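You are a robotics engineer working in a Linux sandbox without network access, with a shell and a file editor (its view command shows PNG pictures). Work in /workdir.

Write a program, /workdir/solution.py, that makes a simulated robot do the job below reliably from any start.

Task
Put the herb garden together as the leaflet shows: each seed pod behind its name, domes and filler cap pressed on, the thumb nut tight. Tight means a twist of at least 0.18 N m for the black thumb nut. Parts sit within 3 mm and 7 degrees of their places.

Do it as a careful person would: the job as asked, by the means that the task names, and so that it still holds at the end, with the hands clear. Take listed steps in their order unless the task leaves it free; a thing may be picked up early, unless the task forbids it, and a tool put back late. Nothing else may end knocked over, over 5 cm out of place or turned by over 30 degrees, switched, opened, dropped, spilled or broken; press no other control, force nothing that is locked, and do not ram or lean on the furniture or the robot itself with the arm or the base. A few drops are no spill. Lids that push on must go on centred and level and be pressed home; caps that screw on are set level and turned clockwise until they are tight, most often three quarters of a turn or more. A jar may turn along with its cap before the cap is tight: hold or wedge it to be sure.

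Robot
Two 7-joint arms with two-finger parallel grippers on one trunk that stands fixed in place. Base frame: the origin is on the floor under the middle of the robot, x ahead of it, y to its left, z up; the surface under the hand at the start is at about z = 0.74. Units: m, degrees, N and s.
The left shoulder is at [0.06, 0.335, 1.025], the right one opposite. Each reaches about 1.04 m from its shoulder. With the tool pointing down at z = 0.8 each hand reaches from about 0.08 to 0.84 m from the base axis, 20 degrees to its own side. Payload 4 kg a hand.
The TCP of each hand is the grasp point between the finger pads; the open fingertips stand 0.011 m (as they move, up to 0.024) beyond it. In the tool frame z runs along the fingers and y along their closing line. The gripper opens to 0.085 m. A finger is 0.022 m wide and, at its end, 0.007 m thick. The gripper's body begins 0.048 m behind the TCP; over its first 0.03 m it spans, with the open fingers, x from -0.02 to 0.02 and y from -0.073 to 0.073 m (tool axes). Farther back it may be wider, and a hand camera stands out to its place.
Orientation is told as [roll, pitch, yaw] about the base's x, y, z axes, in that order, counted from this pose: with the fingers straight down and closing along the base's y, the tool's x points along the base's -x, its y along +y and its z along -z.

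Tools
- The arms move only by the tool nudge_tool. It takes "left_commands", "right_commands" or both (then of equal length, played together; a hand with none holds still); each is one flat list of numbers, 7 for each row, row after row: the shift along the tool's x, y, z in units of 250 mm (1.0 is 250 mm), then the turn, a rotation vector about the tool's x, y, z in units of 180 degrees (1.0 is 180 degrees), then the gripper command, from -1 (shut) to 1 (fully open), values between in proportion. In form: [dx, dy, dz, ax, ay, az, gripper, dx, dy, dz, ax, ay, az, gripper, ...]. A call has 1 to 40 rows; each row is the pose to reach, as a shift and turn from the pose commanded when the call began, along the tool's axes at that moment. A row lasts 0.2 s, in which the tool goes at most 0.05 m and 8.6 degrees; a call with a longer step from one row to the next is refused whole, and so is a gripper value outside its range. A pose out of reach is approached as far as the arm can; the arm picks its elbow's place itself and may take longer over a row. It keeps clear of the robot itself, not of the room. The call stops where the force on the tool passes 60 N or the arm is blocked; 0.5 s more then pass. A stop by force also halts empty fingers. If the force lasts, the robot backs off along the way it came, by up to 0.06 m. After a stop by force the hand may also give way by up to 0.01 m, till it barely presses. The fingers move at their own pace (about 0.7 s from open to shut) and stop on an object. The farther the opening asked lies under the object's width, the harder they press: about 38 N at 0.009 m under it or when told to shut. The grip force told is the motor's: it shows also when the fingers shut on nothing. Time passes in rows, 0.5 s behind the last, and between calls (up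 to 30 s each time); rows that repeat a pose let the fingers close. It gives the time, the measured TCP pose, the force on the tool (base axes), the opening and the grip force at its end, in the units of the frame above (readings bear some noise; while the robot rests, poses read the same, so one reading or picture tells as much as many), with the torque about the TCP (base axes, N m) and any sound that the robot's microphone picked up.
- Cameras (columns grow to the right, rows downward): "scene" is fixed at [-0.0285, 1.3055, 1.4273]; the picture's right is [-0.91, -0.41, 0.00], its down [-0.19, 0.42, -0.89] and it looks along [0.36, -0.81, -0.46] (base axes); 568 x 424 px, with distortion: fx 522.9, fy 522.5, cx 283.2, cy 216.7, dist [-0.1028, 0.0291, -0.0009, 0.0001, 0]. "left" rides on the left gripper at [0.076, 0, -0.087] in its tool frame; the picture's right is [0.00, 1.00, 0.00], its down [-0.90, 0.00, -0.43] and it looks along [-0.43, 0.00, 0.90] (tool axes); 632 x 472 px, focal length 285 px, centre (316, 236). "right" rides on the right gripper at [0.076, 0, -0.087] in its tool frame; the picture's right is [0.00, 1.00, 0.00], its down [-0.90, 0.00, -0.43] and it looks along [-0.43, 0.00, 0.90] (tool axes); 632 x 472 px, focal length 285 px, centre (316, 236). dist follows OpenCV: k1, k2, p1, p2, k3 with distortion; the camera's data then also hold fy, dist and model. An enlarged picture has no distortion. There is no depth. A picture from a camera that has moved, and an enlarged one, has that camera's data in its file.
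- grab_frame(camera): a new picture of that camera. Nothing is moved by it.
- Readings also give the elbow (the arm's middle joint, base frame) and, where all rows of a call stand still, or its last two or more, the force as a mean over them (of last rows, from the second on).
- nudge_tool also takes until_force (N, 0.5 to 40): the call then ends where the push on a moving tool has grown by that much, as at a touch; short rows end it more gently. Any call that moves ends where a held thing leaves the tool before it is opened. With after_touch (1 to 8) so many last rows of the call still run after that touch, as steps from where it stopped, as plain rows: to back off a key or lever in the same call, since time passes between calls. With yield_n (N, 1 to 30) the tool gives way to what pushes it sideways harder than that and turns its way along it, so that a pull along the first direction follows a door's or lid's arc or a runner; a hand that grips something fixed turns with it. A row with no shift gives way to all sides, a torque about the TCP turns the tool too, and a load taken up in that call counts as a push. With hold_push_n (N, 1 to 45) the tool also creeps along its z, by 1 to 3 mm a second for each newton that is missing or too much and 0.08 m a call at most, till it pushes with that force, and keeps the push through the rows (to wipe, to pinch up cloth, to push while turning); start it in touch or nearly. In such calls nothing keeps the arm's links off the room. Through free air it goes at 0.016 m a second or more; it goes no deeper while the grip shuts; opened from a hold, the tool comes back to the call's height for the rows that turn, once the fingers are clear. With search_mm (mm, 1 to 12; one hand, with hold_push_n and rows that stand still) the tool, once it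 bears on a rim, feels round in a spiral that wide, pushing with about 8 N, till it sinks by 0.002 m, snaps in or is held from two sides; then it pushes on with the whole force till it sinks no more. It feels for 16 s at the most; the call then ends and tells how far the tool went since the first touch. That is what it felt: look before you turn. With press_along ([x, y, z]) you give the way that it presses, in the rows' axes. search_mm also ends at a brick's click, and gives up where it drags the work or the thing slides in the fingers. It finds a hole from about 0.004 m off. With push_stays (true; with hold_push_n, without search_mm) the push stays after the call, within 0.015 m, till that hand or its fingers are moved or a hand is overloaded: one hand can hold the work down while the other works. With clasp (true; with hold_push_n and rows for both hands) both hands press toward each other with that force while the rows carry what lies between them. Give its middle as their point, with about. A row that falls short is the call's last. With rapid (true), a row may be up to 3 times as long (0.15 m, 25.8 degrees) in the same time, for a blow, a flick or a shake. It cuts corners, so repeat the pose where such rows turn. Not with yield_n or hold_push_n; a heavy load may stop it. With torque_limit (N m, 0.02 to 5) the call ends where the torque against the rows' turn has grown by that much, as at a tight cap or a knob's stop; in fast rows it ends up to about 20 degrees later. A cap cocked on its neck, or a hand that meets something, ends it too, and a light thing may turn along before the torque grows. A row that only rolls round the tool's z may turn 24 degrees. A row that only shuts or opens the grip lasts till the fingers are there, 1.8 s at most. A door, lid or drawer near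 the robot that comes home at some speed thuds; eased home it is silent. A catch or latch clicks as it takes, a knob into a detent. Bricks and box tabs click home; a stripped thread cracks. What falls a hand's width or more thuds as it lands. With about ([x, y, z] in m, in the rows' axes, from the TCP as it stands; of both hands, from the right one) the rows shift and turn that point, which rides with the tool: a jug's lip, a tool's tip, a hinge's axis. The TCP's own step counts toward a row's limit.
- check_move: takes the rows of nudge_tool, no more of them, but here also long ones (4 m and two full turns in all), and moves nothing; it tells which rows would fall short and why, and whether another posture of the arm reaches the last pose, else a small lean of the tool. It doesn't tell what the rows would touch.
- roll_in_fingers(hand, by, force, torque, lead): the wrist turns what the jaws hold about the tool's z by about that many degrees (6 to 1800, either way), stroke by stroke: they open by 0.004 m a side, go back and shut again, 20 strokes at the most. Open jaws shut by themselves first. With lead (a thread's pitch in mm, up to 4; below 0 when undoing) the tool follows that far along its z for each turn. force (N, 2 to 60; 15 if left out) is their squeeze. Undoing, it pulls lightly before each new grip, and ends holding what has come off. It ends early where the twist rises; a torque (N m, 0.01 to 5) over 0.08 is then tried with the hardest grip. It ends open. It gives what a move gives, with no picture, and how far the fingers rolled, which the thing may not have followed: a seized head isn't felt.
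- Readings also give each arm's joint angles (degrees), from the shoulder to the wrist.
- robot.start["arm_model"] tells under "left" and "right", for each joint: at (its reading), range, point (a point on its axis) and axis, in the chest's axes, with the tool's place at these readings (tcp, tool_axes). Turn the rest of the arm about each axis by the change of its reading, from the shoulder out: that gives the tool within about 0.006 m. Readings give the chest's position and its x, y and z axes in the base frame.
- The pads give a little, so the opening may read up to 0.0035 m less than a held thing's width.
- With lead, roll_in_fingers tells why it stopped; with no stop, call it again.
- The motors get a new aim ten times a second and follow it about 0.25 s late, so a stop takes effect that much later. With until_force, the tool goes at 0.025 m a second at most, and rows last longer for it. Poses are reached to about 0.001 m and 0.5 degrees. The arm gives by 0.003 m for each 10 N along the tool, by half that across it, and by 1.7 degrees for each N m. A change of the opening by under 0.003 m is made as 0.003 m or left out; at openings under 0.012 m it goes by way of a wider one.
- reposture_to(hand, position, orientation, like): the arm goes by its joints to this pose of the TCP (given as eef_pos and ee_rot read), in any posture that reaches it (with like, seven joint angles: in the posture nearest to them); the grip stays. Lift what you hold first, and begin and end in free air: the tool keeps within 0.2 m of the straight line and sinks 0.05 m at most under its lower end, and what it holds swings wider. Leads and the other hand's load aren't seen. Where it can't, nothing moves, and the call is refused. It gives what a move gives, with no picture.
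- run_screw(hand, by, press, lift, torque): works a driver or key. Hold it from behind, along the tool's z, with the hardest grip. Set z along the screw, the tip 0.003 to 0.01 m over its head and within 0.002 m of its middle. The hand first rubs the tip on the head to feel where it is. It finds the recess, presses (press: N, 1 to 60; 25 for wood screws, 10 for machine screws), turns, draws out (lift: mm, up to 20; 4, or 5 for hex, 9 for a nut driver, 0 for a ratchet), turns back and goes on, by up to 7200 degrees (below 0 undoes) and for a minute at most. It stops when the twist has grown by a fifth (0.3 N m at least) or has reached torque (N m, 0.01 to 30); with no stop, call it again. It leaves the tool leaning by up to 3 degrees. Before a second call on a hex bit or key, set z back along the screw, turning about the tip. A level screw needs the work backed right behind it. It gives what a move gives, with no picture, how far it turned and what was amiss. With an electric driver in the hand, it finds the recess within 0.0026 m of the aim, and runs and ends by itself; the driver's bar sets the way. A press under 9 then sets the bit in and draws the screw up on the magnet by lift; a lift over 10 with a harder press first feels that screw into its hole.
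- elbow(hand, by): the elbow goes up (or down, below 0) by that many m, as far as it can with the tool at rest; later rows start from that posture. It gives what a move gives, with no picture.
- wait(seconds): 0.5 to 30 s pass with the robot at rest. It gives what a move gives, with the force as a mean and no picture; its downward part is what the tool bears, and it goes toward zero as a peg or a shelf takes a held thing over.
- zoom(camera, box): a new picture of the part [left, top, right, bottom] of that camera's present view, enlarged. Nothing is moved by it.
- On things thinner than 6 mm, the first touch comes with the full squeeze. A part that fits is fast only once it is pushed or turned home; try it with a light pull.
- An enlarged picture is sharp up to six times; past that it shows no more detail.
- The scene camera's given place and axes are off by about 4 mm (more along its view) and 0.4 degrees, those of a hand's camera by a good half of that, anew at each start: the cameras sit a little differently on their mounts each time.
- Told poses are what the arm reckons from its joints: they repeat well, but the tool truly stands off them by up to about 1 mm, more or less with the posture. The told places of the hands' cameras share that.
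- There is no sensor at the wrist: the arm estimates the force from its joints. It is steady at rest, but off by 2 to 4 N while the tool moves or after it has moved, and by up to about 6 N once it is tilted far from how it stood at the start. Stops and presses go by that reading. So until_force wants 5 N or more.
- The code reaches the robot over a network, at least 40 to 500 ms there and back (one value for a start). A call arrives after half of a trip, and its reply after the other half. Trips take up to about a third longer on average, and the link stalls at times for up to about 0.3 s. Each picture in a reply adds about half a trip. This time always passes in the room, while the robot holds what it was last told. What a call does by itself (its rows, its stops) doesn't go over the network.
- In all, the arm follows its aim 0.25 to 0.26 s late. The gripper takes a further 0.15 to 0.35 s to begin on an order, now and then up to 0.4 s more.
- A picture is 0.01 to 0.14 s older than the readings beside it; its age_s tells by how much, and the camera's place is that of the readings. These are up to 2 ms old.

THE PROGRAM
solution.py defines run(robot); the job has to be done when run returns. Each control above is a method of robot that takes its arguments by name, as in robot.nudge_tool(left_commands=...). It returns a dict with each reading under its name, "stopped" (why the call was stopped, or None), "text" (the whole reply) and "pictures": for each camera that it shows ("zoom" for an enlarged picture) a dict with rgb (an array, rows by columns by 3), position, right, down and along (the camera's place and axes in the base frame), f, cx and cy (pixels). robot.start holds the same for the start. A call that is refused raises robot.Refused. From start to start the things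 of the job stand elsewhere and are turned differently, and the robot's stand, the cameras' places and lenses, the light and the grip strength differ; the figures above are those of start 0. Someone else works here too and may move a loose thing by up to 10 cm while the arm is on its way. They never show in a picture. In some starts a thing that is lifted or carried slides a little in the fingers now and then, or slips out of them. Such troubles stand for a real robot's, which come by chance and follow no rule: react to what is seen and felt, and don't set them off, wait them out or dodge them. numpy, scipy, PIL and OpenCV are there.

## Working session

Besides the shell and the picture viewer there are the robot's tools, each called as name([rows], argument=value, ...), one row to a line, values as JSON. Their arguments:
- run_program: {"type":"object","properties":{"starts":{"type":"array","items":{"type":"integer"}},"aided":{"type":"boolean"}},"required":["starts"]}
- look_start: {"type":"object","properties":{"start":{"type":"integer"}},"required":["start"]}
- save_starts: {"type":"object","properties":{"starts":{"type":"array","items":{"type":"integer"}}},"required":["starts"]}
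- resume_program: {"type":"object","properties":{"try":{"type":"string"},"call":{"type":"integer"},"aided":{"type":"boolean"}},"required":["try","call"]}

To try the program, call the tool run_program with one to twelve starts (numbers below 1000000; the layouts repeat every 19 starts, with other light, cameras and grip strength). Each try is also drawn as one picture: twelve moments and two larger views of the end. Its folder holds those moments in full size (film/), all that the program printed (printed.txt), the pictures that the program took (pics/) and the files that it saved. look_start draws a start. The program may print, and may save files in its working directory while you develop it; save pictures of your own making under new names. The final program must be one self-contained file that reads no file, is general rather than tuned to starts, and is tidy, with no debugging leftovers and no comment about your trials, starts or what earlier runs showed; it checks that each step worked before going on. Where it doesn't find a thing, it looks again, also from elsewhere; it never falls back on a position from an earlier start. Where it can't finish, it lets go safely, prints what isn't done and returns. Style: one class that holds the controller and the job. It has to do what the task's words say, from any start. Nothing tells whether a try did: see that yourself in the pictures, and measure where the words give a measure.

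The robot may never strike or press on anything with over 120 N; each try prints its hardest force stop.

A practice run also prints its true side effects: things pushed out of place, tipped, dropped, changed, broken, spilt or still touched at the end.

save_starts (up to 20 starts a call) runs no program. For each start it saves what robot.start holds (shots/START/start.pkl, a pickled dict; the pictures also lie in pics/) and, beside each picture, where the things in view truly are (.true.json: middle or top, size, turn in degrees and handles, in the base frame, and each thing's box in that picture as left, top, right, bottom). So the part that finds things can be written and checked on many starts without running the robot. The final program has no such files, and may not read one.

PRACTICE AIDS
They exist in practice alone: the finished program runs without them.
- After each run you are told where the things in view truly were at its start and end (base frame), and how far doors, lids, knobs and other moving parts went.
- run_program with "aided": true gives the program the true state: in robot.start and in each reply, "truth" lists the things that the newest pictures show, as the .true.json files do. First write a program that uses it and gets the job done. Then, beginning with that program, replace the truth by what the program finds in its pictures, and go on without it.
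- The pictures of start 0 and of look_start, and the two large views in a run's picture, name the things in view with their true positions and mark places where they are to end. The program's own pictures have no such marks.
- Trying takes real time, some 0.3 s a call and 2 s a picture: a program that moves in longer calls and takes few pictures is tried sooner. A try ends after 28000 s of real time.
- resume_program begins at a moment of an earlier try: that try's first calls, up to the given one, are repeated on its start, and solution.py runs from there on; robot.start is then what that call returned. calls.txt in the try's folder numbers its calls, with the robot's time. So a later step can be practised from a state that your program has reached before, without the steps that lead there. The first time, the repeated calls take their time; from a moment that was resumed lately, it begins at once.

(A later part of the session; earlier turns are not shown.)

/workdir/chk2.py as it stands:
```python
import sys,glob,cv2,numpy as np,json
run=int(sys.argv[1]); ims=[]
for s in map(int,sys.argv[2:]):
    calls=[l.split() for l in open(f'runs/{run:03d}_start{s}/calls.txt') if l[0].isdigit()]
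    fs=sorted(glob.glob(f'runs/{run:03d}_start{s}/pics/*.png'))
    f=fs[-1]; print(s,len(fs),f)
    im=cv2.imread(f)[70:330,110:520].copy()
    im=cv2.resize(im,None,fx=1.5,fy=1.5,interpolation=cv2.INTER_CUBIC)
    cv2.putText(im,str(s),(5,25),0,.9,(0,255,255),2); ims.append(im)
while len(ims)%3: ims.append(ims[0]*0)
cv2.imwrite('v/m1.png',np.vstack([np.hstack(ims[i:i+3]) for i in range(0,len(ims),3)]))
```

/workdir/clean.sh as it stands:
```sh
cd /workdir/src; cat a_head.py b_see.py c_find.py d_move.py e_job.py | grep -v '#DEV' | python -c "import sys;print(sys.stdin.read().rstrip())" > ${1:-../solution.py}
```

```bash
cd /workdir; cat vv.py; python vv.py 058_start134 10 11; cp v/m1.png v/a1.png; python vv.py 058_start48203 10 11; python -c "
import cv2,numpy as np
a=cv2.imread('v/a1.png');b=cv2.imread('v/m1.png');cv2.imwrite('v/m2.png',np.vstack([a,b]))"
```

```text
import sys,pickle,cv2,numpy as np
d=sys.argv[1]; ims=[]
for n in map(int,sys.argv[2:]):
    im=cv2.imdecode(pickle.load(open(f'runs/{d}/v{n:03d}.pkl','rb'))['picture']['jpg'],1)[:,:,::-1].copy()
    cv2.putText(im,str(n),(5,25),0,.9,(0,255,255),2); ims.append(cv2.resize(im,(632,472)))
while len(ims)%3: ims.append(ims[0]*0)
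cv2.imwrite('v/m1.png',np.vstack([np.hstack(ims[i:i+3]) for i in range(0,len(ims),3)]))
```

View /workdir/v/m2.png

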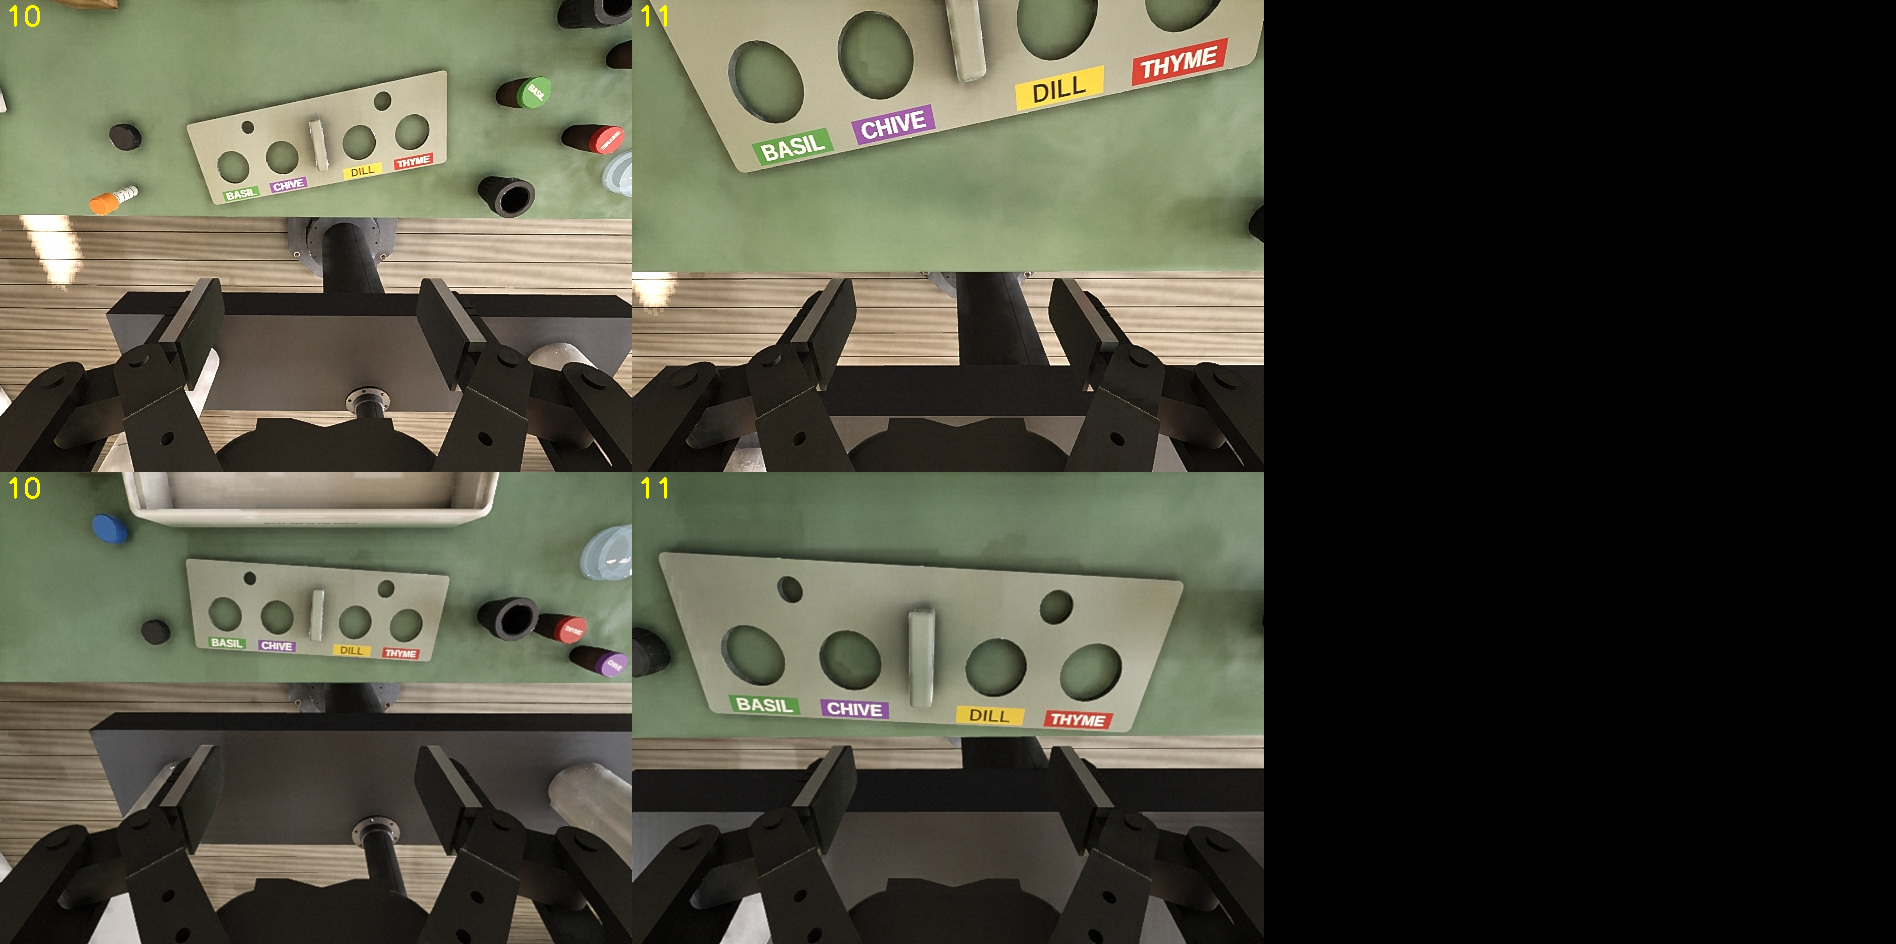

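```bash
cd /workdir; sh clean.sh; wc -l solution.py; awk 'length>120' solution.py | wc -l; grep -n 'DEV\|self.log\|self.spy\|scores = \[\]\|self.scores\|open(\|truth\b' solution.py; python -c "
import ast,sys
t=ast.parse(open('solution.py').read());print([type(n).__name__+':'+getattr(n,'name','') for n in t.body if isinstance(n,(ast.ClassDef,ast.FunctionDef))])"; python -m pyflakes solution.py 2>&1 | head; cmp solution.py v/new.py && echo same
```

```text
1606 solution.py
0
462:        scores = []
624:            truth = self.apply(deck.pose @ self.frame(x[6], x[7], yaw=x[8]), probes)
625:            errors = [self.apply(view.told @ self.frame(*x[:6]), sight) - truth
['ClassDef:HerbGarden', 'FunctionDef:run']
python3.13: No module named pyflakes
same
```

```bash
cd /workdir; sed -i 's/truth = self.apply(deck.pose/targets = self.apply(deck.pose/; s/sight) - truth$/sight) - targets/' src/c_find.py; sh clean.sh; grep -n 'truth\|targets' solution.py; python -c "import solution"; grep -n '#' solution.py | cut -c1-150; cp solution.py sol_059.py
```

```text
624:            targets = self.apply(deck.pose @ self.frame(x[6], x[7], yaw=x[8]), probes)
625:            errors = [self.apply(view.told @ self.frame(*x[:6]), sight) - targets
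21:# Pixel classes. A pixel is SEEN and of any number of colours, or COVERED by a known thing, or neither.
27:# What is on the table, in the order in which it is looked for. The post stands in the holder.
32:# The kit. Deck places are in the deck's frame, the others in the trough's.
40:POST_TWIST = 3  # how far the post gives before the hood slips round on it
41:NUT_DRAG = .5  # how far a last twist of the nut takes the hood along
42:NUT_OPENING = 42  # at which the jaws turn freely round the nut
43:FREE_STROKES = 5  # how many strokes of the wrist the thread surely takes before the nut seats
46:TIGHT = .25  # N m: the twist that the nut has to take, with a margin over the 0.18 N m asked
49:# How each kind is held: its width, the height of the fingertips on it, the point between the
50:# pads, how far the jaws are driven under its width, and the turns of the jaws that suit it.
64:# The robot.
94:    # ---------------------------------------------------------------- geometry
228:    # ---------------------------------------------------------------- seeing
484:    # ---------------------------------------------------------------- finding things
783:    # ---------------------------------------------------------------- the arms
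931:    # ---------------------------------------------------------------- keeping clear
1035:    # ---------------------------------------------------------------- planning
1178:    # ---------------------------------------------------------------- handling
1513:    # ---------------------------------------------------------------- the job
```

run_program(starts=[136,137,138,139,140,141,142,143,144,145,146,147], aided=false)

```text
start 136: the program ran to its end; ended at 715 s after 393 calls; force stops 0; side effects: none; picture: runs/059_start136/film.png
truly, at the start (base frame, m): herb trough middle [0.564, 0.045, 0.776], turned -90.0 degrees; grey planter deck middle [0.394, 0.053, 0.755], turned -84.0 degrees; net basket middle [0.414, -0.497, 0.768], turned 133.0 degrees; green basil pod middle [0.488, -0.174, 0.767], turned -73.0 degrees; net basket middle [0.783, 0.015, 0.768], turned 66.0 degrees; purple chive pod middle [0.338, -0.206, 0.767], turned -31.0 degrees; net basket middle [0.769, -0.368, 0.768], turned 70.0 degrees; yellow dill pod middle [0.706, -0.252, 0.767], turned -107.0 degrees; net basket middle [0.607, -0.2, 0.768], turned -134.0 degrees; red thyme pod middle [0.47, -0.283, 0.767], turned 131.0 degrees; orange dipstick middle [0.623, 0.239, 0.775], turned -139.0 degrees; lamp post middle [0.62, 0.295, 0.836], turned -90.0 degrees; white lamp hood middle [0.502, 0.483, 0.75], turned 143.0 degrees; clear dome middle [0.359, -0.314, 0.758], turned -65.0 degrees; clear dome middle [0.455, -0.368, 0.758], turned 50.0 degrees; clear dome middle [0.546, -0.374, 0.758], turned -101.0 degrees
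truly, at the end (base frame, m): herb trough middle [0.553, 0.042, 0.776], turned -91.0 degrees; grey planter deck middle [0.535, 0.042, 0.819], turned -91.0 degrees; net basket middle [0.529, 0.158, 0.798], turned -153.0 degrees; green basil pod middle [0.529, 0.158, 0.813], turned -40.0 degrees; net basket middle [0.525, -0.074, 0.798], turned 95.0 degrees; purple chive pod middle [0.528, 0.094, 0.813], turned -17.0 degrees; net basket middle [0.526, -0.008, 0.798], turned 113.0 degrees; yellow dill pod middle [0.526, -0.008, 0.813], turned -79.0 degrees; net basket middle [0.528, 0.093, 0.798], turned -106.0 degrees; red thyme pod middle [0.524, -0.074, 0.813], turned 162.0 degrees; orange dipstick middle [0.573, 0.124, 0.795], turned -96.0 degrees; lamp post middle [0.611, 0.041, 0.861], turned -91.0 degrees; white lamp hood middle [0.563, 0.042, 0.929], turned -91.0 degrees; clear dome middle [0.529, 0.158, 0.837], turned 23.0 degrees; clear dome middle [0.528, 0.093, 0.837], turned 93.0 degrees; clear dome middle [0.526, -0.008, 0.837], turned -57.0 degrees
The herb garden is put together.

start 137: the program ran to its end; ended at 699 s after 379 calls; force stops 0; side effects: none; picture: runs/059_start137/film.png
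truly, at the start (base frame, m): herb trough middle [0.674, 0.126, 0.776], turned -86.0 degrees; grey planter deck middle [0.498, 0.095, 0.755], turned -88.0 degrees; net basket middle [0.584, -0.431, 0.768], turned 98.0 degrees; green basil pod middle [0.657, -0.201, 0.767], turned -79.0 degrees; net basket middle [0.869, 0.051, 0.768], turned -89.0 degrees; purple chive pod middle [0.439, -0.18, 0.767], turned 58.0 degrees; net basket middle [0.815, -0.076, 0.768], turned -158.0 degrees; yellow dill pod middle [0.728, -0.223, 0.767], turned 175.0 degrees; net basket middle [0.628, -0.119, 0.768], turned -128.0 degrees; red thyme pod middle [0.491, -0.138, 0.767], turned -96.0 degrees; orange dipstick middle [0.812, 0.144, 0.775], turned -173.0 degrees; lamp post middle [0.72, 0.345, 0.836], turned -90.0 degrees; white lamp hood middle [0.659, 0.509, 0.75], turned -156.0 degrees; clear dome middle [0.473, -0.323, 0.758], turned -74.0 degrees; clear dome middle [0.568, -0.272, 0.758], turned -90.0 degrees; clear dome middle [0.646, -0.293, 0.758], turned -19.0 degrees
truly, at the end (base frame, m): herb trough middle [0.528, 0.077, 0.776], turned -86.0 degrees; grey planter deck middle [0.509, 0.077, 0.819], turned -86.0 degrees; net basket middle [0.494, 0.192, 0.798], turned 162.0 degrees; green basil pod middle [0.494, 0.191, 0.813], turned -45.0 degrees; net basket middle [0.508, -0.04, 0.798], turned -146.0 degrees; purple chive pod middle [0.498, 0.126, 0.813], turned 79.0 degrees; net basket middle [0.506, 0.026, 0.798], turned -90.0 degrees; yellow dill pod middle [0.507, 0.026, 0.813], turned -135.0 degrees; net basket middle [0.498, 0.126, 0.798], turned -139.0 degrees; red thyme pod middle [0.508, -0.04, 0.813], turned -94.0 degrees; orange dipstick middle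 [0.54, 0.162, 0.795], turned 71.0 degrees; lamp post middle [0.587, 0.081, 0.861], turned -86.0 degrees; white lamp hood middle [0.539, 0.078, 0.929], turned -86.0 degrees; clear dome middle [0.494, 0.192, 0.837], turned -25.0 degrees; clear dome middle [0.498, 0.126, 0.837], turned -41.0 degrees; clear dome middle [0.506, 0.026, 0.837], turned 31.0 degrees
The herb garden is put together.

start 138: the program ran to its end; ended at 669 s after 392 calls; force stops 0; side effects: none; picture: runs/059_start138/film.png
truly, at the start (base frame, m): herb trough middle [0.555, -0.088, 0.776], turned -87.0 degrees; grey planter deck middle [0.388, -0.121, 0.755], turned -88.0 degrees; net basket middle [0.403, -0.334, 0.768], turned -107.0 degrees; green basil pod middle [0.511, -0.361, 0.767], turned -62.0 degrees; net basket middle [0.484, -0.585, 0.768], turned 101.0 degrees; purple chive pod middle [0.329, -0.409, 0.767], turned 167.0 degrees; net basket middle [0.599, -0.361, 0.768], turned 107.0 degrees; yellow dill pod middle [0.698, -0.379, 0.767], turned -110.0 degrees; net basket middle [0.704, -0.185, 0.768], turned -88.0 degrees; red thyme pod middle [0.501, -0.421, 0.767], turned -105.0 degrees; orange dipstick middle [0.801, -0.079, 0.775], turned -118.0 degrees; lamp post middle [0.62, 0.145, 0.836], turned -90.0 degrees; white lamp hood middle [0.543, 0.273, 0.75], turned -10.0 degrees; clear dome middle [0.415, -0.427, 0.758], turned 89.0 degrees; clear dome middle [0.366, -0.525, 0.758], turned -93.0 degrees; clear dome middle [0.583, -0.438, 0.758], turned -90.0 degrees
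truly, at the end (base frame, m): herb trough middle [0.506, -0.079, 0.776], turned -87.0 degrees; grey planter deck middle [0.488, -0.079, 0.819], turned -87.0 degrees; net basket middle [0.475, 0.036, 0.798], turned -57.0 degrees; green basil pod middle [0.476, 0.037, 0.813], turned -14.0 degrees; net basket middle [0.478, -0.029, 0.798], turned 178.0 degrees; purple chive pod middle [0.479, -0.028, 0.813], turned -145.0 degrees; net basket middle [0.484, -0.13, 0.798], turned 139.0 degrees; yellow dill pod middle [0.483, -0.13, 0.813], turned -76.0 degrees; net basket middle [0.487, -0.195, 0.798], turned -80.0 degrees; red thyme pod middle [0.488, -0.195, 0.813], turned -72.0 degrees; orange dipstick middle [0.52, 0.006, 0.795], turned 51.0 degrees; lamp post middle [0.565, -0.076, 0.861], turned -87.0 degrees; white lamp hood middle [0.517, -0.08, 0.929], turned -86.0 degrees; clear dome middle [0.478, -0.029, 0.837], turned 137.0 degrees; clear dome middle [0.475, 0.036, 0.837], turned -16.0 degrees; clear dome middle [0.484, -0.13, 0.837], turned -57.0 degrees
The herb garden is put together.

start 139: the program ran to its end; ended at 966 s after 427 calls; force stops 0; side effects: none; picture: runs/059_start139/film.png
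truly, at the start (base frame, m): herb trough middle [0.65, -0.098, 0.776], turned 95.0 degrees; grey planter deck middle [0.469, -0.082, 0.755], turned -91.0 degrees; net basket middle [0.451, -0.364, 0.768], turned -112.0 degrees; green basil pod middle [0.659, -0.358, 0.767], turned -80.0 degrees; net basket middle [0.531, -0.351, 0.768], turned -29.0 degrees; purple chive pod middle [0.431, -0.445, 0.767], turned -107.0 degrees; net basket middle [0.853, -0.579, 0.768], turned -72.0 degrees; yellow dill pod middle [0.726, -0.402, 0.767], turned -67.0 degrees; net basket middle [0.771, -0.33, 0.768], turned -68.0 degrees; red thyme pod middle [0.527, -0.434, 0.767], turned -113.0 degrees; orange dipstick middle [0.514, 0.243, 0.775], turned -173.0 degrees; lamp post middle [0.72, 0.145, 0.836], turned -90.0 degrees; white lamp hood middle [0.645, 0.354, 0.75], turned -177.0 degrees; clear dome middle [0.448, -0.545, 0.758], turned -79.0 degrees; clear dome middle [0.551, -0.55, 0.758], turned -146.0 degrees; clear dome middle [0.643, -0.452, 0.758], turned 27.0 degrees
truly, at the end (base frame, m): herb trough middle [0.539, -0.068, 0.776], turned 93.0 degrees; grey planter deck middle [0.558, -0.067, 0.819], turned 93.0 degrees; net basket middle [0.573, -0.182, 0.798], turned -90.0 degrees; green basil pod middle [0.574, -0.181, 0.813], turned -61.0 degrees; net basket middle [0.568, -0.116, 0.798], turned -12.0 degrees; purple chive pod middle [0.568, -0.115, 0.813], turned -58.0 degrees; net basket middle [0.56, 0.05, 0.798], turned 36.0 degrees; yellow dill pod middle [0.563, -0.017, 0.813], turned -16.0 degrees; net basket middle [0.563, -0.017, 0.798], turned -3.0 degrees; red thyme pod middle [0.561, 0.05, 0.813], turned -65.0 degrees; orange dipstick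 middle [0.527, -0.152, 0.795], turned 145.0 degrees; lamp post middle [0.48, -0.071, 0.861], turned -87.0 degrees; white lamp hood middle [0.528, -0.069, 0.929], turned 93.0 degrees; clear dome middle [0.573, -0.182, 0.837], turned -31.0 degrees; clear dome middle [0.568, -0.116, 0.837], turned -99.0 degrees; clear dome middle [0.563, -0.017, 0.837], turned 78.0 degrees
Trying again, as the nut slipped out of the fingers.
The herb garden is put together.

start 140: the program ran to its end; ended at 725 s after 397 calls; force stops 0; side effects: none; picture: runs/059_start140/film.png
truly, at the start (base frame, m): herb trough middle [0.711, -0.078, 0.776], turned 4.0 degrees; grey planter deck middle [0.463, 0.027, 0.755], turned -91.0 degrees; net basket middle [0.456, -0.234, 0.768], turned 153.0 degrees; green basil pod middle [0.557, -0.348, 0.767], turned -123.0 degrees; net basket middle [0.453, -0.489, 0.768], turned -7.0 degrees; purple chive pod middle [0.418, -0.307, 0.767], turned 138.0 degrees; net basket middle [0.586, -0.243, 0.768], turned 112.0 degrees; yellow dill pod middle [0.656, -0.233, 0.767], turned -116.0 degrees; net basket middle [0.757, -0.402, 0.768], turned -104.0 degrees; red thyme pod middle [0.488, -0.347, 0.767], turned -154.0 degrees; orange dipstick middle [0.609, 0.205, 0.775], turned 157.0 degrees; lamp post middle [0.67, 0.245, 0.836], turned -90.0 degrees; white lamp hood middle [0.516, 0.464, 0.75], turned 16.0 degrees; clear dome middle [0.391, -0.405, 0.758], turned -79.0 degrees; clear dome middle [0.507, -0.415, 0.758], turned -84.0 degrees; clear dome middle [0.597, -0.435, 0.758], turned -77.0 degrees
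truly, at the end (base frame, m): herb trough middle [0.554, -0.063, 0.776], turned 4.0 degrees; grey planter deck middle [0.556, -0.082, 0.819], turned 4.0 degrees; net basket middle [0.507, -0.093, 0.798], turned 155.0 degrees; green basil pod middle [0.441, -0.099, 0.813], turned -88.0 degrees; net basket middle [0.442, -0.098, 0.798], turned 46.0 degrees; purple chive pod middle [0.507, -0.093, 0.813], turned 156.0 degrees; net basket middle [0.606, -0.088, 0.798], turned 142.0 degrees; yellow dill pod middle [0.607, -0.088, 0.813], turned -71.0 degrees; net basket middle [0.672, -0.083, 0.798], turned -71.0 degrees; red thyme pod middle [0.672, -0.082, 0.813], turned -138.0 degrees; orange dipstick middle [0.471, -0.052, 0.795], turned 86.0 degrees; lamp post middle [0.55, -0.005, 0.861], turned -86.0 degrees; white lamp hood middle [0.553, -0.052, 0.929], turned 4.0 degrees; clear dome middle [0.442, -0.098, 0.837], turned -29.0 degrees; clear dome middle [0.507, -0.093, 0.837], turned -53.0 degrees; clear dome middle [0.606, -0.088, 0.837], turned -40.0 degrees
The herb garden is put together.

start 141: the program ran to its end; ended at 708 s after 398 calls; force stops 0; side effects: none; picture: runs/059_start141/film.png
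truly, at the start (base frame, m): herb trough middle [0.549, -0.045, 0.776], turned -90.0 degrees; grey planter deck middle [0.386, -0.084, 0.755], turned -92.0 degrees; net basket middle [0.399, -0.29, 0.768], turned 170.0 degrees; green basil pod middle [0.469, -0.278, 0.767], turned -108.0 degrees; net basket middle [0.754, -0.094, 0.768], turned -47.0 degrees; purple chive pod middle [0.373, -0.36, 0.767], turned -59.0 degrees; net basket middle [0.598, -0.275, 0.768], turned 97.0 degrees; yellow dill pod middle [0.733, -0.37, 0.767], turned -129.0 degrees; net basket middle [0.682, -0.187, 0.768], turned -105.0 degrees; red thyme pod middle [0.529, -0.312, 0.767], turned 72.0 degrees; orange dipstick middle [0.686, 0.273, 0.775], turned 71.0 degrees; lamp post middle [0.62, 0.195, 0.836], turned -90.0 degrees; white lamp hood middle [0.474, 0.304, 0.75], turned -178.0 degrees; clear dome middle [0.44, -0.537, 0.758], turned -80.0 degrees; clear dome middle [0.444, -0.438, 0.758], turned 48.0 degrees; clear dome middle [0.549, -0.437, 0.758], turned -115.0 degrees
truly, at the end (base frame, m): herb trough middle [0.537, -0.027, 0.776], turned -91.0 degrees; grey planter deck middle [0.518, -0.026, 0.819], turned -91.0 degrees; net basket middle [0.513, 0.09, 0.798], turned -144.0 degrees; green basil pod middle [0.513, 0.089, 0.813], turned -58.0 degrees; net basket middle [0.509, -0.141, 0.798], turned -1.0 degrees; purple chive pod middle [0.511, 0.025, 0.813], turned -15.0 degrees; net basket middle [0.512, 0.024, 0.798], turned 141.0 degrees; yellow dill pod middle [0.511, -0.074, 0.813], turned -79.0 degrees; net basket middle [0.511, -0.075, 0.798], turned -86.0 degrees; red thyme pod middle [0.51, -0.141, 0.813], turned 102.0 degrees; orange dipstick middle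 [0.556, 0.057, 0.795], turned 54.0 degrees; lamp post middle [0.596, -0.028, 0.861], turned -91.0 degrees; white lamp hood middle [0.548, -0.027, 0.929], turned -91.0 degrees; clear dome middle [0.513, 0.09, 0.837], turned -1.0 degrees; clear dome middle [0.512, 0.024, 0.837], turned 110.0 degrees; clear dome middle [0.511, -0.075, 0.837], turned -66.0 degrees
The herb garden is put together.

start 142: the program ran to its end; ended at 692 s after 387 calls; force stops 0; side effects: none; picture: runs/059_start142/film.png
truly, at the start (base frame, m): herb trough middle [0.495, -0.052, 0.776], turned -89.0 degrees; grey planter deck middle [0.298, 0.0, 0.755], turned -101.0 degrees; net basket middle [0.501, -0.283, 0.768], turned 157.0 degrees; green basil pod middle [0.382, -0.324, 0.767], turned -123.0 degrees; net basket middle [0.37, -0.58, 0.768], turned 107.0 degrees; purple chive pod middle [0.261, -0.368, 0.767], turned -101.0 degrees; net basket middle [0.268, -0.561, 0.768], turned 29.0 degrees; yellow dill pod middle [0.576, -0.398, 0.767], turned -8.0 degrees; net basket middle [0.629, -0.302, 0.768], turned -177.0 degrees; red thyme pod middle [0.259, -0.263, 0.767], turned -55.0 degrees; orange dipstick middle [0.603, 0.145, 0.775], turned -52.0 degrees; lamp post middle [0.52, 0.195, 0.836], turned -90.0 degrees; white lamp hood middle [0.362, 0.425, 0.75], turned 7.0 degrees; clear dome middle [0.256, -0.475, 0.758], turned -77.0 degrees; clear dome middle [0.351, -0.429, 0.758], turned -60.0 degrees; clear dome middle [0.442, -0.469, 0.758], turned -88.0 degrees
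truly, at the end (base frame, m): herb trough middle [0.499, -0.058, 0.776], turned -86.0 degrees; grey planter deck middle [0.482, -0.059, 0.819], turned -86.0 degrees; net basket middle [0.477, -0.11, 0.798], turned 174.0 degrees; green basil pod middle [0.464, 0.057, 0.813], turned -73.0 degrees; net basket middle [0.47, -0.009, 0.798], turned -173.0 degrees; purple chive pod middle [0.47, -0.009, 0.813], turned -52.0 degrees; net basket middle [0.465, 0.057, 0.798], turned 124.0 degrees; yellow dill pod middle [0.477, -0.111, 0.813], turned 23.0 degrees; net basket middle [0.483, -0.175, 0.798], turned -158.0 degrees; red thyme pod middle [0.482, -0.174, 0.813], turned -65.0 degrees; orange dipstick middle [0.512, 0.027, 0.795], turned -63.0 degrees; lamp post middle [0.558, -0.054, 0.861], turned -86.0 degrees; white lamp hood middle [0.51, -0.057, 0.929], turned -86.0 degrees; clear dome middle [0.465, 0.057, 0.837], turned 4.0 degrees; clear dome middle [0.47, -0.009, 0.837], turned -10.0 degrees; clear dome middle [0.477, -0.11, 0.837], turned -25.0 degrees
The herb garden is put together.

start 143: the program ran to its end; ended at 690 s after 383 calls; force stops 0; side effects: none; picture: runs/059_start143/film.png
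truly, at the start (base frame, m): herb trough middle [0.588, 0.13, 0.776], turned -90.0 degrees; grey planter deck middle [0.43, 0.1, 0.755], turned -91.0 degrees; net basket middle [0.535, -0.095, 0.768], turned -65.0 degrees; green basil pod middle [0.703, -0.154, 0.767], turned -33.0 degrees; net basket middle [0.784, -0.401, 0.768], turned -14.0 degrees; purple chive pod middle [0.429, -0.239, 0.767], turned 22.0 degrees; net basket middle [0.41, -0.111, 0.768], turned -152.0 degrees; yellow dill pod middle [0.782, -0.208, 0.767], turned -67.0 degrees; net basket middle [0.46, -0.413, 0.768], turned 125.0 degrees; red thyme pod middle [0.548, -0.251, 0.767], turned 156.0 degrees; orange dipstick middle [0.722, 0.094, 0.775], turned -39.0 degrees; lamp post middle [0.67, 0.345, 0.836], turned -90.0 degrees; white lamp hood middle [0.567, 0.529, 0.75], turned -85.0 degrees; clear dome middle [0.428, -0.331, 0.758], turned -89.0 degrees; clear dome middle [0.513, -0.333, 0.758], turned -93.0 degrees; clear dome middle [0.591, -0.313, 0.758], turned -90.0 degrees
truly, at the end (base frame, m): herb trough middle [0.463, 0.102, 0.776], turned -90.0 degrees; grey planter deck middle [0.444, 0.103, 0.819], turned -90.0 degrees; net basket middle [0.436, 0.052, 0.798], turned -81.0 degrees; green basil pod middle [0.436, 0.218, 0.813], turned 15.0 degrees; net basket middle [0.437, -0.013, 0.798], turned 44.0 degrees; purple chive pod middle [0.436, 0.154, 0.813], turned 54.0 degrees; net basket middle [0.436, 0.219, 0.798], turned -122.0 degrees; yellow dill pod middle [0.437, 0.052, 0.813], turned -7.0 degrees; net basket middle [0.436, 0.153, 0.798], turned -175.0 degrees; red thyme pod middle [0.436, -0.012, 0.813], turned -175.0 degrees; orange dipstick middle [0.48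, 0.186, 0.795], turned -144.0 degrees; lamp post middle [0.521, 0.102, 0.861], turned -90.0 degrees; white lamp hood middle [0.474, 0.101, 0.929], turned -89.0 degrees; clear dome middle [0.436, 0.219, 0.837], turned -29.0 degrees; clear dome middle [0.436, 0.153, 0.837], turned -47.0 degrees; clear dome middle [0.436, 0.052, 0.837], turned -45.0 degrees
The herb garden is put together.

start 144: the program ran to its end; ended at 686 s after 392 calls; force stops 0; side effects: none; picture: runs/059_start144/film.png
truly, at the start (base frame, m): herb trough middle [0.506, -0.083, 0.776], turned -93.0 degrees; grey planter deck middle [0.332, -0.072, 0.755], turned -92.0 degrees; net basket middle [0.316, -0.345, 0.768], turned 28.0 degrees; green basil pod middle [0.401, -0.375, 0.767], turned -67.0 degrees; net basket middle [0.47, -0.307, 0.768], turned -123.0 degrees; purple chive pod middle [0.383, -0.311, 0.767], turned 164.0 degrees; net basket middle [0.688, -0.092, 0.768], turned -62.0 degrees; yellow dill pod middle [0.711, -0.404, 0.767], turned 33.0 degrees; net basket middle [0.691, -0.253, 0.768], turned 105.0 degrees; red thyme pod middle [0.306, -0.41, 0.767], turned 8.0 degrees; orange dipstick middle [0.447, 0.228, 0.775], turned -19.0 degrees; lamp post middle [0.57, 0.145, 0.836], turned -90.0 degrees; white lamp hood middle [0.368, 0.373, 0.75], turned 9.0 degrees; clear dome middle [0.349, -0.577, 0.758], turned -92.0 degrees; clear dome middle [0.385, -0.446, 0.758], turned 4.0 degrees; clear dome middle [0.487, -0.498, 0.758], turned -90.0 degrees
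truly, at the end (base frame, m): herb trough middle [0.495, -0.078, 0.776], turned -93.0 degrees; grey planter deck middle [0.477, -0.077, 0.819], turned -93.0 degrees; net basket middle [0.476, 0.04, 0.798], turned 86.0 degrees; green basil pod middle [0.476, 0.04, 0.813], turned 6.0 degrees; net basket middle [0.471, -0.027, 0.798], turned -81.0 degrees; purple chive pod middle [0.47, -0.027, 0.813], turned -157.0 degrees; net basket middle [0.466, -0.125, 0.798], turned -49.0 degrees; yellow dill pod middle [0.467, -0.125, 0.813], turned 78.0 degrees; net basket middle [0.461, -0.191, 0.798], turned 114.0 degrees; red thyme pod middle [0.46, -0.191, 0.813], turned 46.0 degrees; orange dipstick middle [0.517, 0.005, 0.795], turned 22.0 degrees; lamp post middle [0.553, -0.081, 0.861], turned -93.0 degrees; white lamp hood middle [0.506, -0.079, 0.929], turned -92.0 degrees; clear dome middle [0.476, 0.04, 0.837], turned -6.0 degrees; clear dome middle [0.471, -0.027, 0.837], turned 62.0 degrees; clear dome middle [0.466, -0.125, 0.837], turned -46.0 degrees
The herb garden is put together.

start 145: the program ran to its end; ended at 675 s after 387 calls; force stops 0; side effects: none; picture: runs/059_start145/film.png
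truly, at the start (base frame, m): herb trough middle [0.607, 0.059, 0.776], turned -5.0 degrees; grey planter deck middle [0.33, 0.095, 0.755], turned -83.0 degrees; net basket middle [0.497, -0.436, 0.768], turned 41.0 degrees; green basil pod middle [0.63, -0.086, 0.767], turned -113.0 degrees; net basket middle [0.49, -0.111, 0.768], turned -106.0 degrees; purple chive pod middle [0.306, -0.159, 0.767], turned -76.0 degrees; net basket middle [0.684, -0.249, 0.768], turned 145.0 degrees; yellow dill pod middle [0.46, -0.209, 0.767], turned -111.0 degrees; net basket middle [0.689, -0.372, 0.768], turned -177.0 degrees; red thyme pod middle [0.388, -0.178, 0.767], turned -53.0 degrees; orange dipstick middle [0.485, 0.221, 0.775], turned 82.0 degrees; lamp post middle [0.57, 0.345, 0.836], turned -90.0 degrees; white lamp hood middle [0.513, 0.504, 0.75], turned 168.0 degrees; clear dome middle [0.307, -0.243, 0.758], turned -94.0 degrees; clear dome middle [0.396, -0.299, 0.758], turned -108.0 degrees; clear dome middle [0.537, -0.207, 0.758], turned -178.0 degrees
truly, at the end (base frame, m): herb trough middle [0.53, 0.049, 0.776], turned -5.0 degrees; grey planter deck middle [0.529, 0.032, 0.819], turned -5.0 degrees; net basket middle [0.48, 0.029, 0.798], turned 117.0 degrees; green basil pod middle [0.415, 0.035, 0.813], turned -88.0 degrees; net basket middle [0.414, 0.035, 0.798], turned -82.0 degrees; purple chive pod middle [0.481, 0.029, 0.813], turned -48.0 degrees; net basket middle [0.579, 0.02, 0.798], turned 173.0 degrees; net basket middle [0.645, 0.012, 0.798], turned -137.0 degrees; red thyme pod middle [0.645, 0.013, 0.813], turned -43.0 degrees; orange dipstick middle [0.451, 0.076, 0.795], turned 62.0 degrees; lamp post middle [0.535, 0.108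, 0.861], turned -95.0 degrees; white lamp hood middle [0.532, 0.06, 0.929], turned -4.0 degrees; clear dome middle [0.414, 0.035, 0.837], turned -74.0 degrees; clear dome middle [0.48, 0.029, 0.837], turned -68.0 degrees; clear dome middle [0.645, 0.012, 0.837], turned -167.0 degrees; clear dome middle [0.579, 0.02, 0.837], turned -46.0 degrees
The herb garden is put together.

start 146: the program ran to its end; ended at 749 s after 376 calls; force stops 0; side effects: none; picture: runs/059_start146/film.png
truly, at the start (base frame, m): herb trough middle [0.635, -0.007, 0.776], turned -84.0 degrees; grey planter deck middle [0.449, -0.082, 0.755], turned 83.0 degrees; net basket middle [0.439, -0.503, 0.768], turned -141.0 degrees; green basil pod middle [0.575, -0.292, 0.767], turned -127.0 degrees; net basket middle [0.556, -0.497, 0.768], turned 110.0 degrees; purple chive pod middle [0.385, -0.299, 0.767], turned -63.0 degrees; net basket middle [0.872, -0.335, 0.768], turned -51.0 degrees; yellow dill pod middle [0.736, -0.292, 0.767], turned 69.0 degrees; net basket middle [0.762, -0.489, 0.768], turned -165.0 degrees; red thyme pod middle [0.631, -0.309, 0.767], turned -72.0 degrees; orange dipstick middle [0.779, -0.085, 0.775], turned 175.0 degrees; lamp post middle [0.67, 0.245, 0.836], turned -90.0 degrees; white lamp hood middle [0.542, 0.482, 0.75], turned -172.0 degrees; clear dome middle [0.475, -0.326, 0.758], turned -158.0 degrees; clear dome middle [0.444, -0.414, 0.758], turned -90.0 degrees; clear dome middle [0.579, -0.405, 0.758], turned 100.0 degrees
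truly, at the end (base frame, m): herb trough middle [0.555, 0.021, 0.776], turned -84.0 degrees; grey planter deck middle [0.537, 0.019, 0.819], turned -84.0 degrees; net basket middle [0.518, 0.134, 0.798], turned -75.0 degrees; green basil pod middle [0.519, 0.134, 0.813], turned -92.0 degrees; net basket middle [0.525, 0.068, 0.798], turned 162.0 degrees; purple chive pod middle [0.525, 0.069, 0.813], turned -27.0 degrees; net basket middle [0.541, -0.098, 0.798], turned 13.0 degrees; yellow dill pod middle [0.532, -0.032, 0.813], turned 109.0 degrees; net basket middle [0.532, -0.031, 0.798], turned -89.0 degrees; red thyme pod middle [0.541, -0.099, 0.813], turned -50.0 degrees; orange dipstick middle [0.565, 0.105, 0.795], turned 31.0 degrees; lamp post middle [0.614, 0.027, 0.861], turned -84.0 degrees; white lamp hood middle [0.566, 0.023, 0.929], turned -84.0 degrees; clear dome middle [0.525, 0.068, 0.837], turned -122.0 degrees; clear dome middle [0.518, 0.134, 0.837], turned -39.0 degrees; clear dome middle [0.532, -0.031, 0.837], turned 142.0 degrees
The herb garden is put together.

start 147: the program ran to its end; ended at 681 s after 384 calls; force stops 0; side effects: none; picture: runs/059_start147/film.png
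truly, at the start (base frame, m): herb trough middle [0.569, -0.164, 0.776], turned -18.0 degrees; grey planter deck middle [0.264, -0.057, 0.755], turned -84.0 degrees; net basket middle [0.261, -0.615, 0.768], turned 135.0 degrees; green basil pod middle [0.446, -0.343, 0.767], turned -84.0 degrees; net basket middle [0.573, -0.642, 0.768], turned 96.0 degrees; purple chive pod middle [0.3, -0.396, 0.767], turned -89.0 degrees; net basket middle [0.311, -0.275, 0.768], turned -151.0 degrees; yellow dill pod middle [0.599, -0.363, 0.767], turned -85.0 degrees; net basket middle [0.523, -0.358, 0.768], turned 46.0 degrees; red thyme pod middle [0.247, -0.385, 0.767], turned -84.0 degrees; orange dipstick middle [0.431, 0.001, 0.775], turned 111.0 degrees; lamp post middle [0.52, 0.145, 0.836], turned -90.0 degrees; white lamp hood middle [0.51, 0.324, 0.75], turned -40.0 degrees; clear dome middle [0.247, -0.462, 0.758], turned -176.0 degrees; clear dome middle [0.374, -0.451, 0.758], turned -100.0 degrees; clear dome middle [0.455, -0.465, 0.758], turned -83.0 degrees
truly, at the end (base frame, m): herb trough middle [0.49, -0.108, 0.776], turned -18.0 degrees; grey planter deck middle [0.484, -0.127, 0.819], turned -18.0 degrees; net basket middle [0.371, -0.098, 0.798], turned -137.0 degrees; green basil pod middle [0.371, -0.099, 0.813], turned -41.0 degrees; net basket middle [0.593, -0.172, 0.798], turned 136.0 degrees; purple chive pod middle [0.435, -0.118, 0.813], turned -62.0 degrees; net basket middle [0.435, -0.118, 0.798], turned -170.0 degrees; yellow dill pod middle [0.529, -0.149, 0.813], turned -45.0 degrees; net basket middle [0.53, -0.149, 0.798], turned 93.0 degrees; red thyme pod middle [0.592, -0.172, 0.813], turned -43.0 degrees; orange dipstick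 middle [0.417, -0.066, 0.795], turned 108.0 degrees; lamp post middle [0.508, -0.053, 0.861], turned -108.0 degrees; white lamp hood middle [0.494, -0.098, 0.929], turned -18.0 degrees; clear dome middle [0.371, -0.098, 0.837], turned -105.0 degrees; clear dome middle [0.435, -0.118, 0.837], turned -59.0 degrees; clear dome middle [0.53, -0.149, 0.837], turned -37.0 degrees
The herb garden is put together.
```

```bash
cd /workdir; python chk2.py 59 136 137 138 139 140 141 142 143 144 145 146 147; head -5 runs/059_start136/calls.txt | cut -c1-300; tail -12 runs/059_start136/calls.txt | cut -c1-300
```

```text
136 95 runs/059_start136/pics/438_left.png
137 95 runs/059_start137/pics/425_left.png
138 96 runs/059_start138/pics/439_right.png
139 107 runs/059_start139/pics/477_left.png
140 95 runs/059_start140/pics/443_left.png
141 95 runs/059_start141/pics/444_right.png
142 95 runs/059_start142/pics/431_right.png
143 95 runs/059_start143/pics/428_left.png
144 95 runs/059_start144/pics/439_right.png
145 97 runs/059_start145/pics/433_right.png
146 95 runs/059_start146/pics/424_left.png
147 95 runs/059_start147/pics/430_left.png
1 0.1 s grab_frame
2 0.5 s grab_frame
3 4.5 s nudge_tool
4 9.2 s nudge_tool
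5 9.4 s grab_frame
382 697.5 s nudge_tool
383 699.2 s nudge_tool
384 700.6 s nudge_tool
385 701.7 s nudge_tool
386 703.8 s nudge_tool
387 704.7 s nudge_tool
388 706.0 s nudge_tool
389 707.7 s nudge_tool
390 709.0 s nudge_tool
391 710.7 s nudge_tool
392 710.9 s grab_frame
393 715.1 s nudge_tool
```

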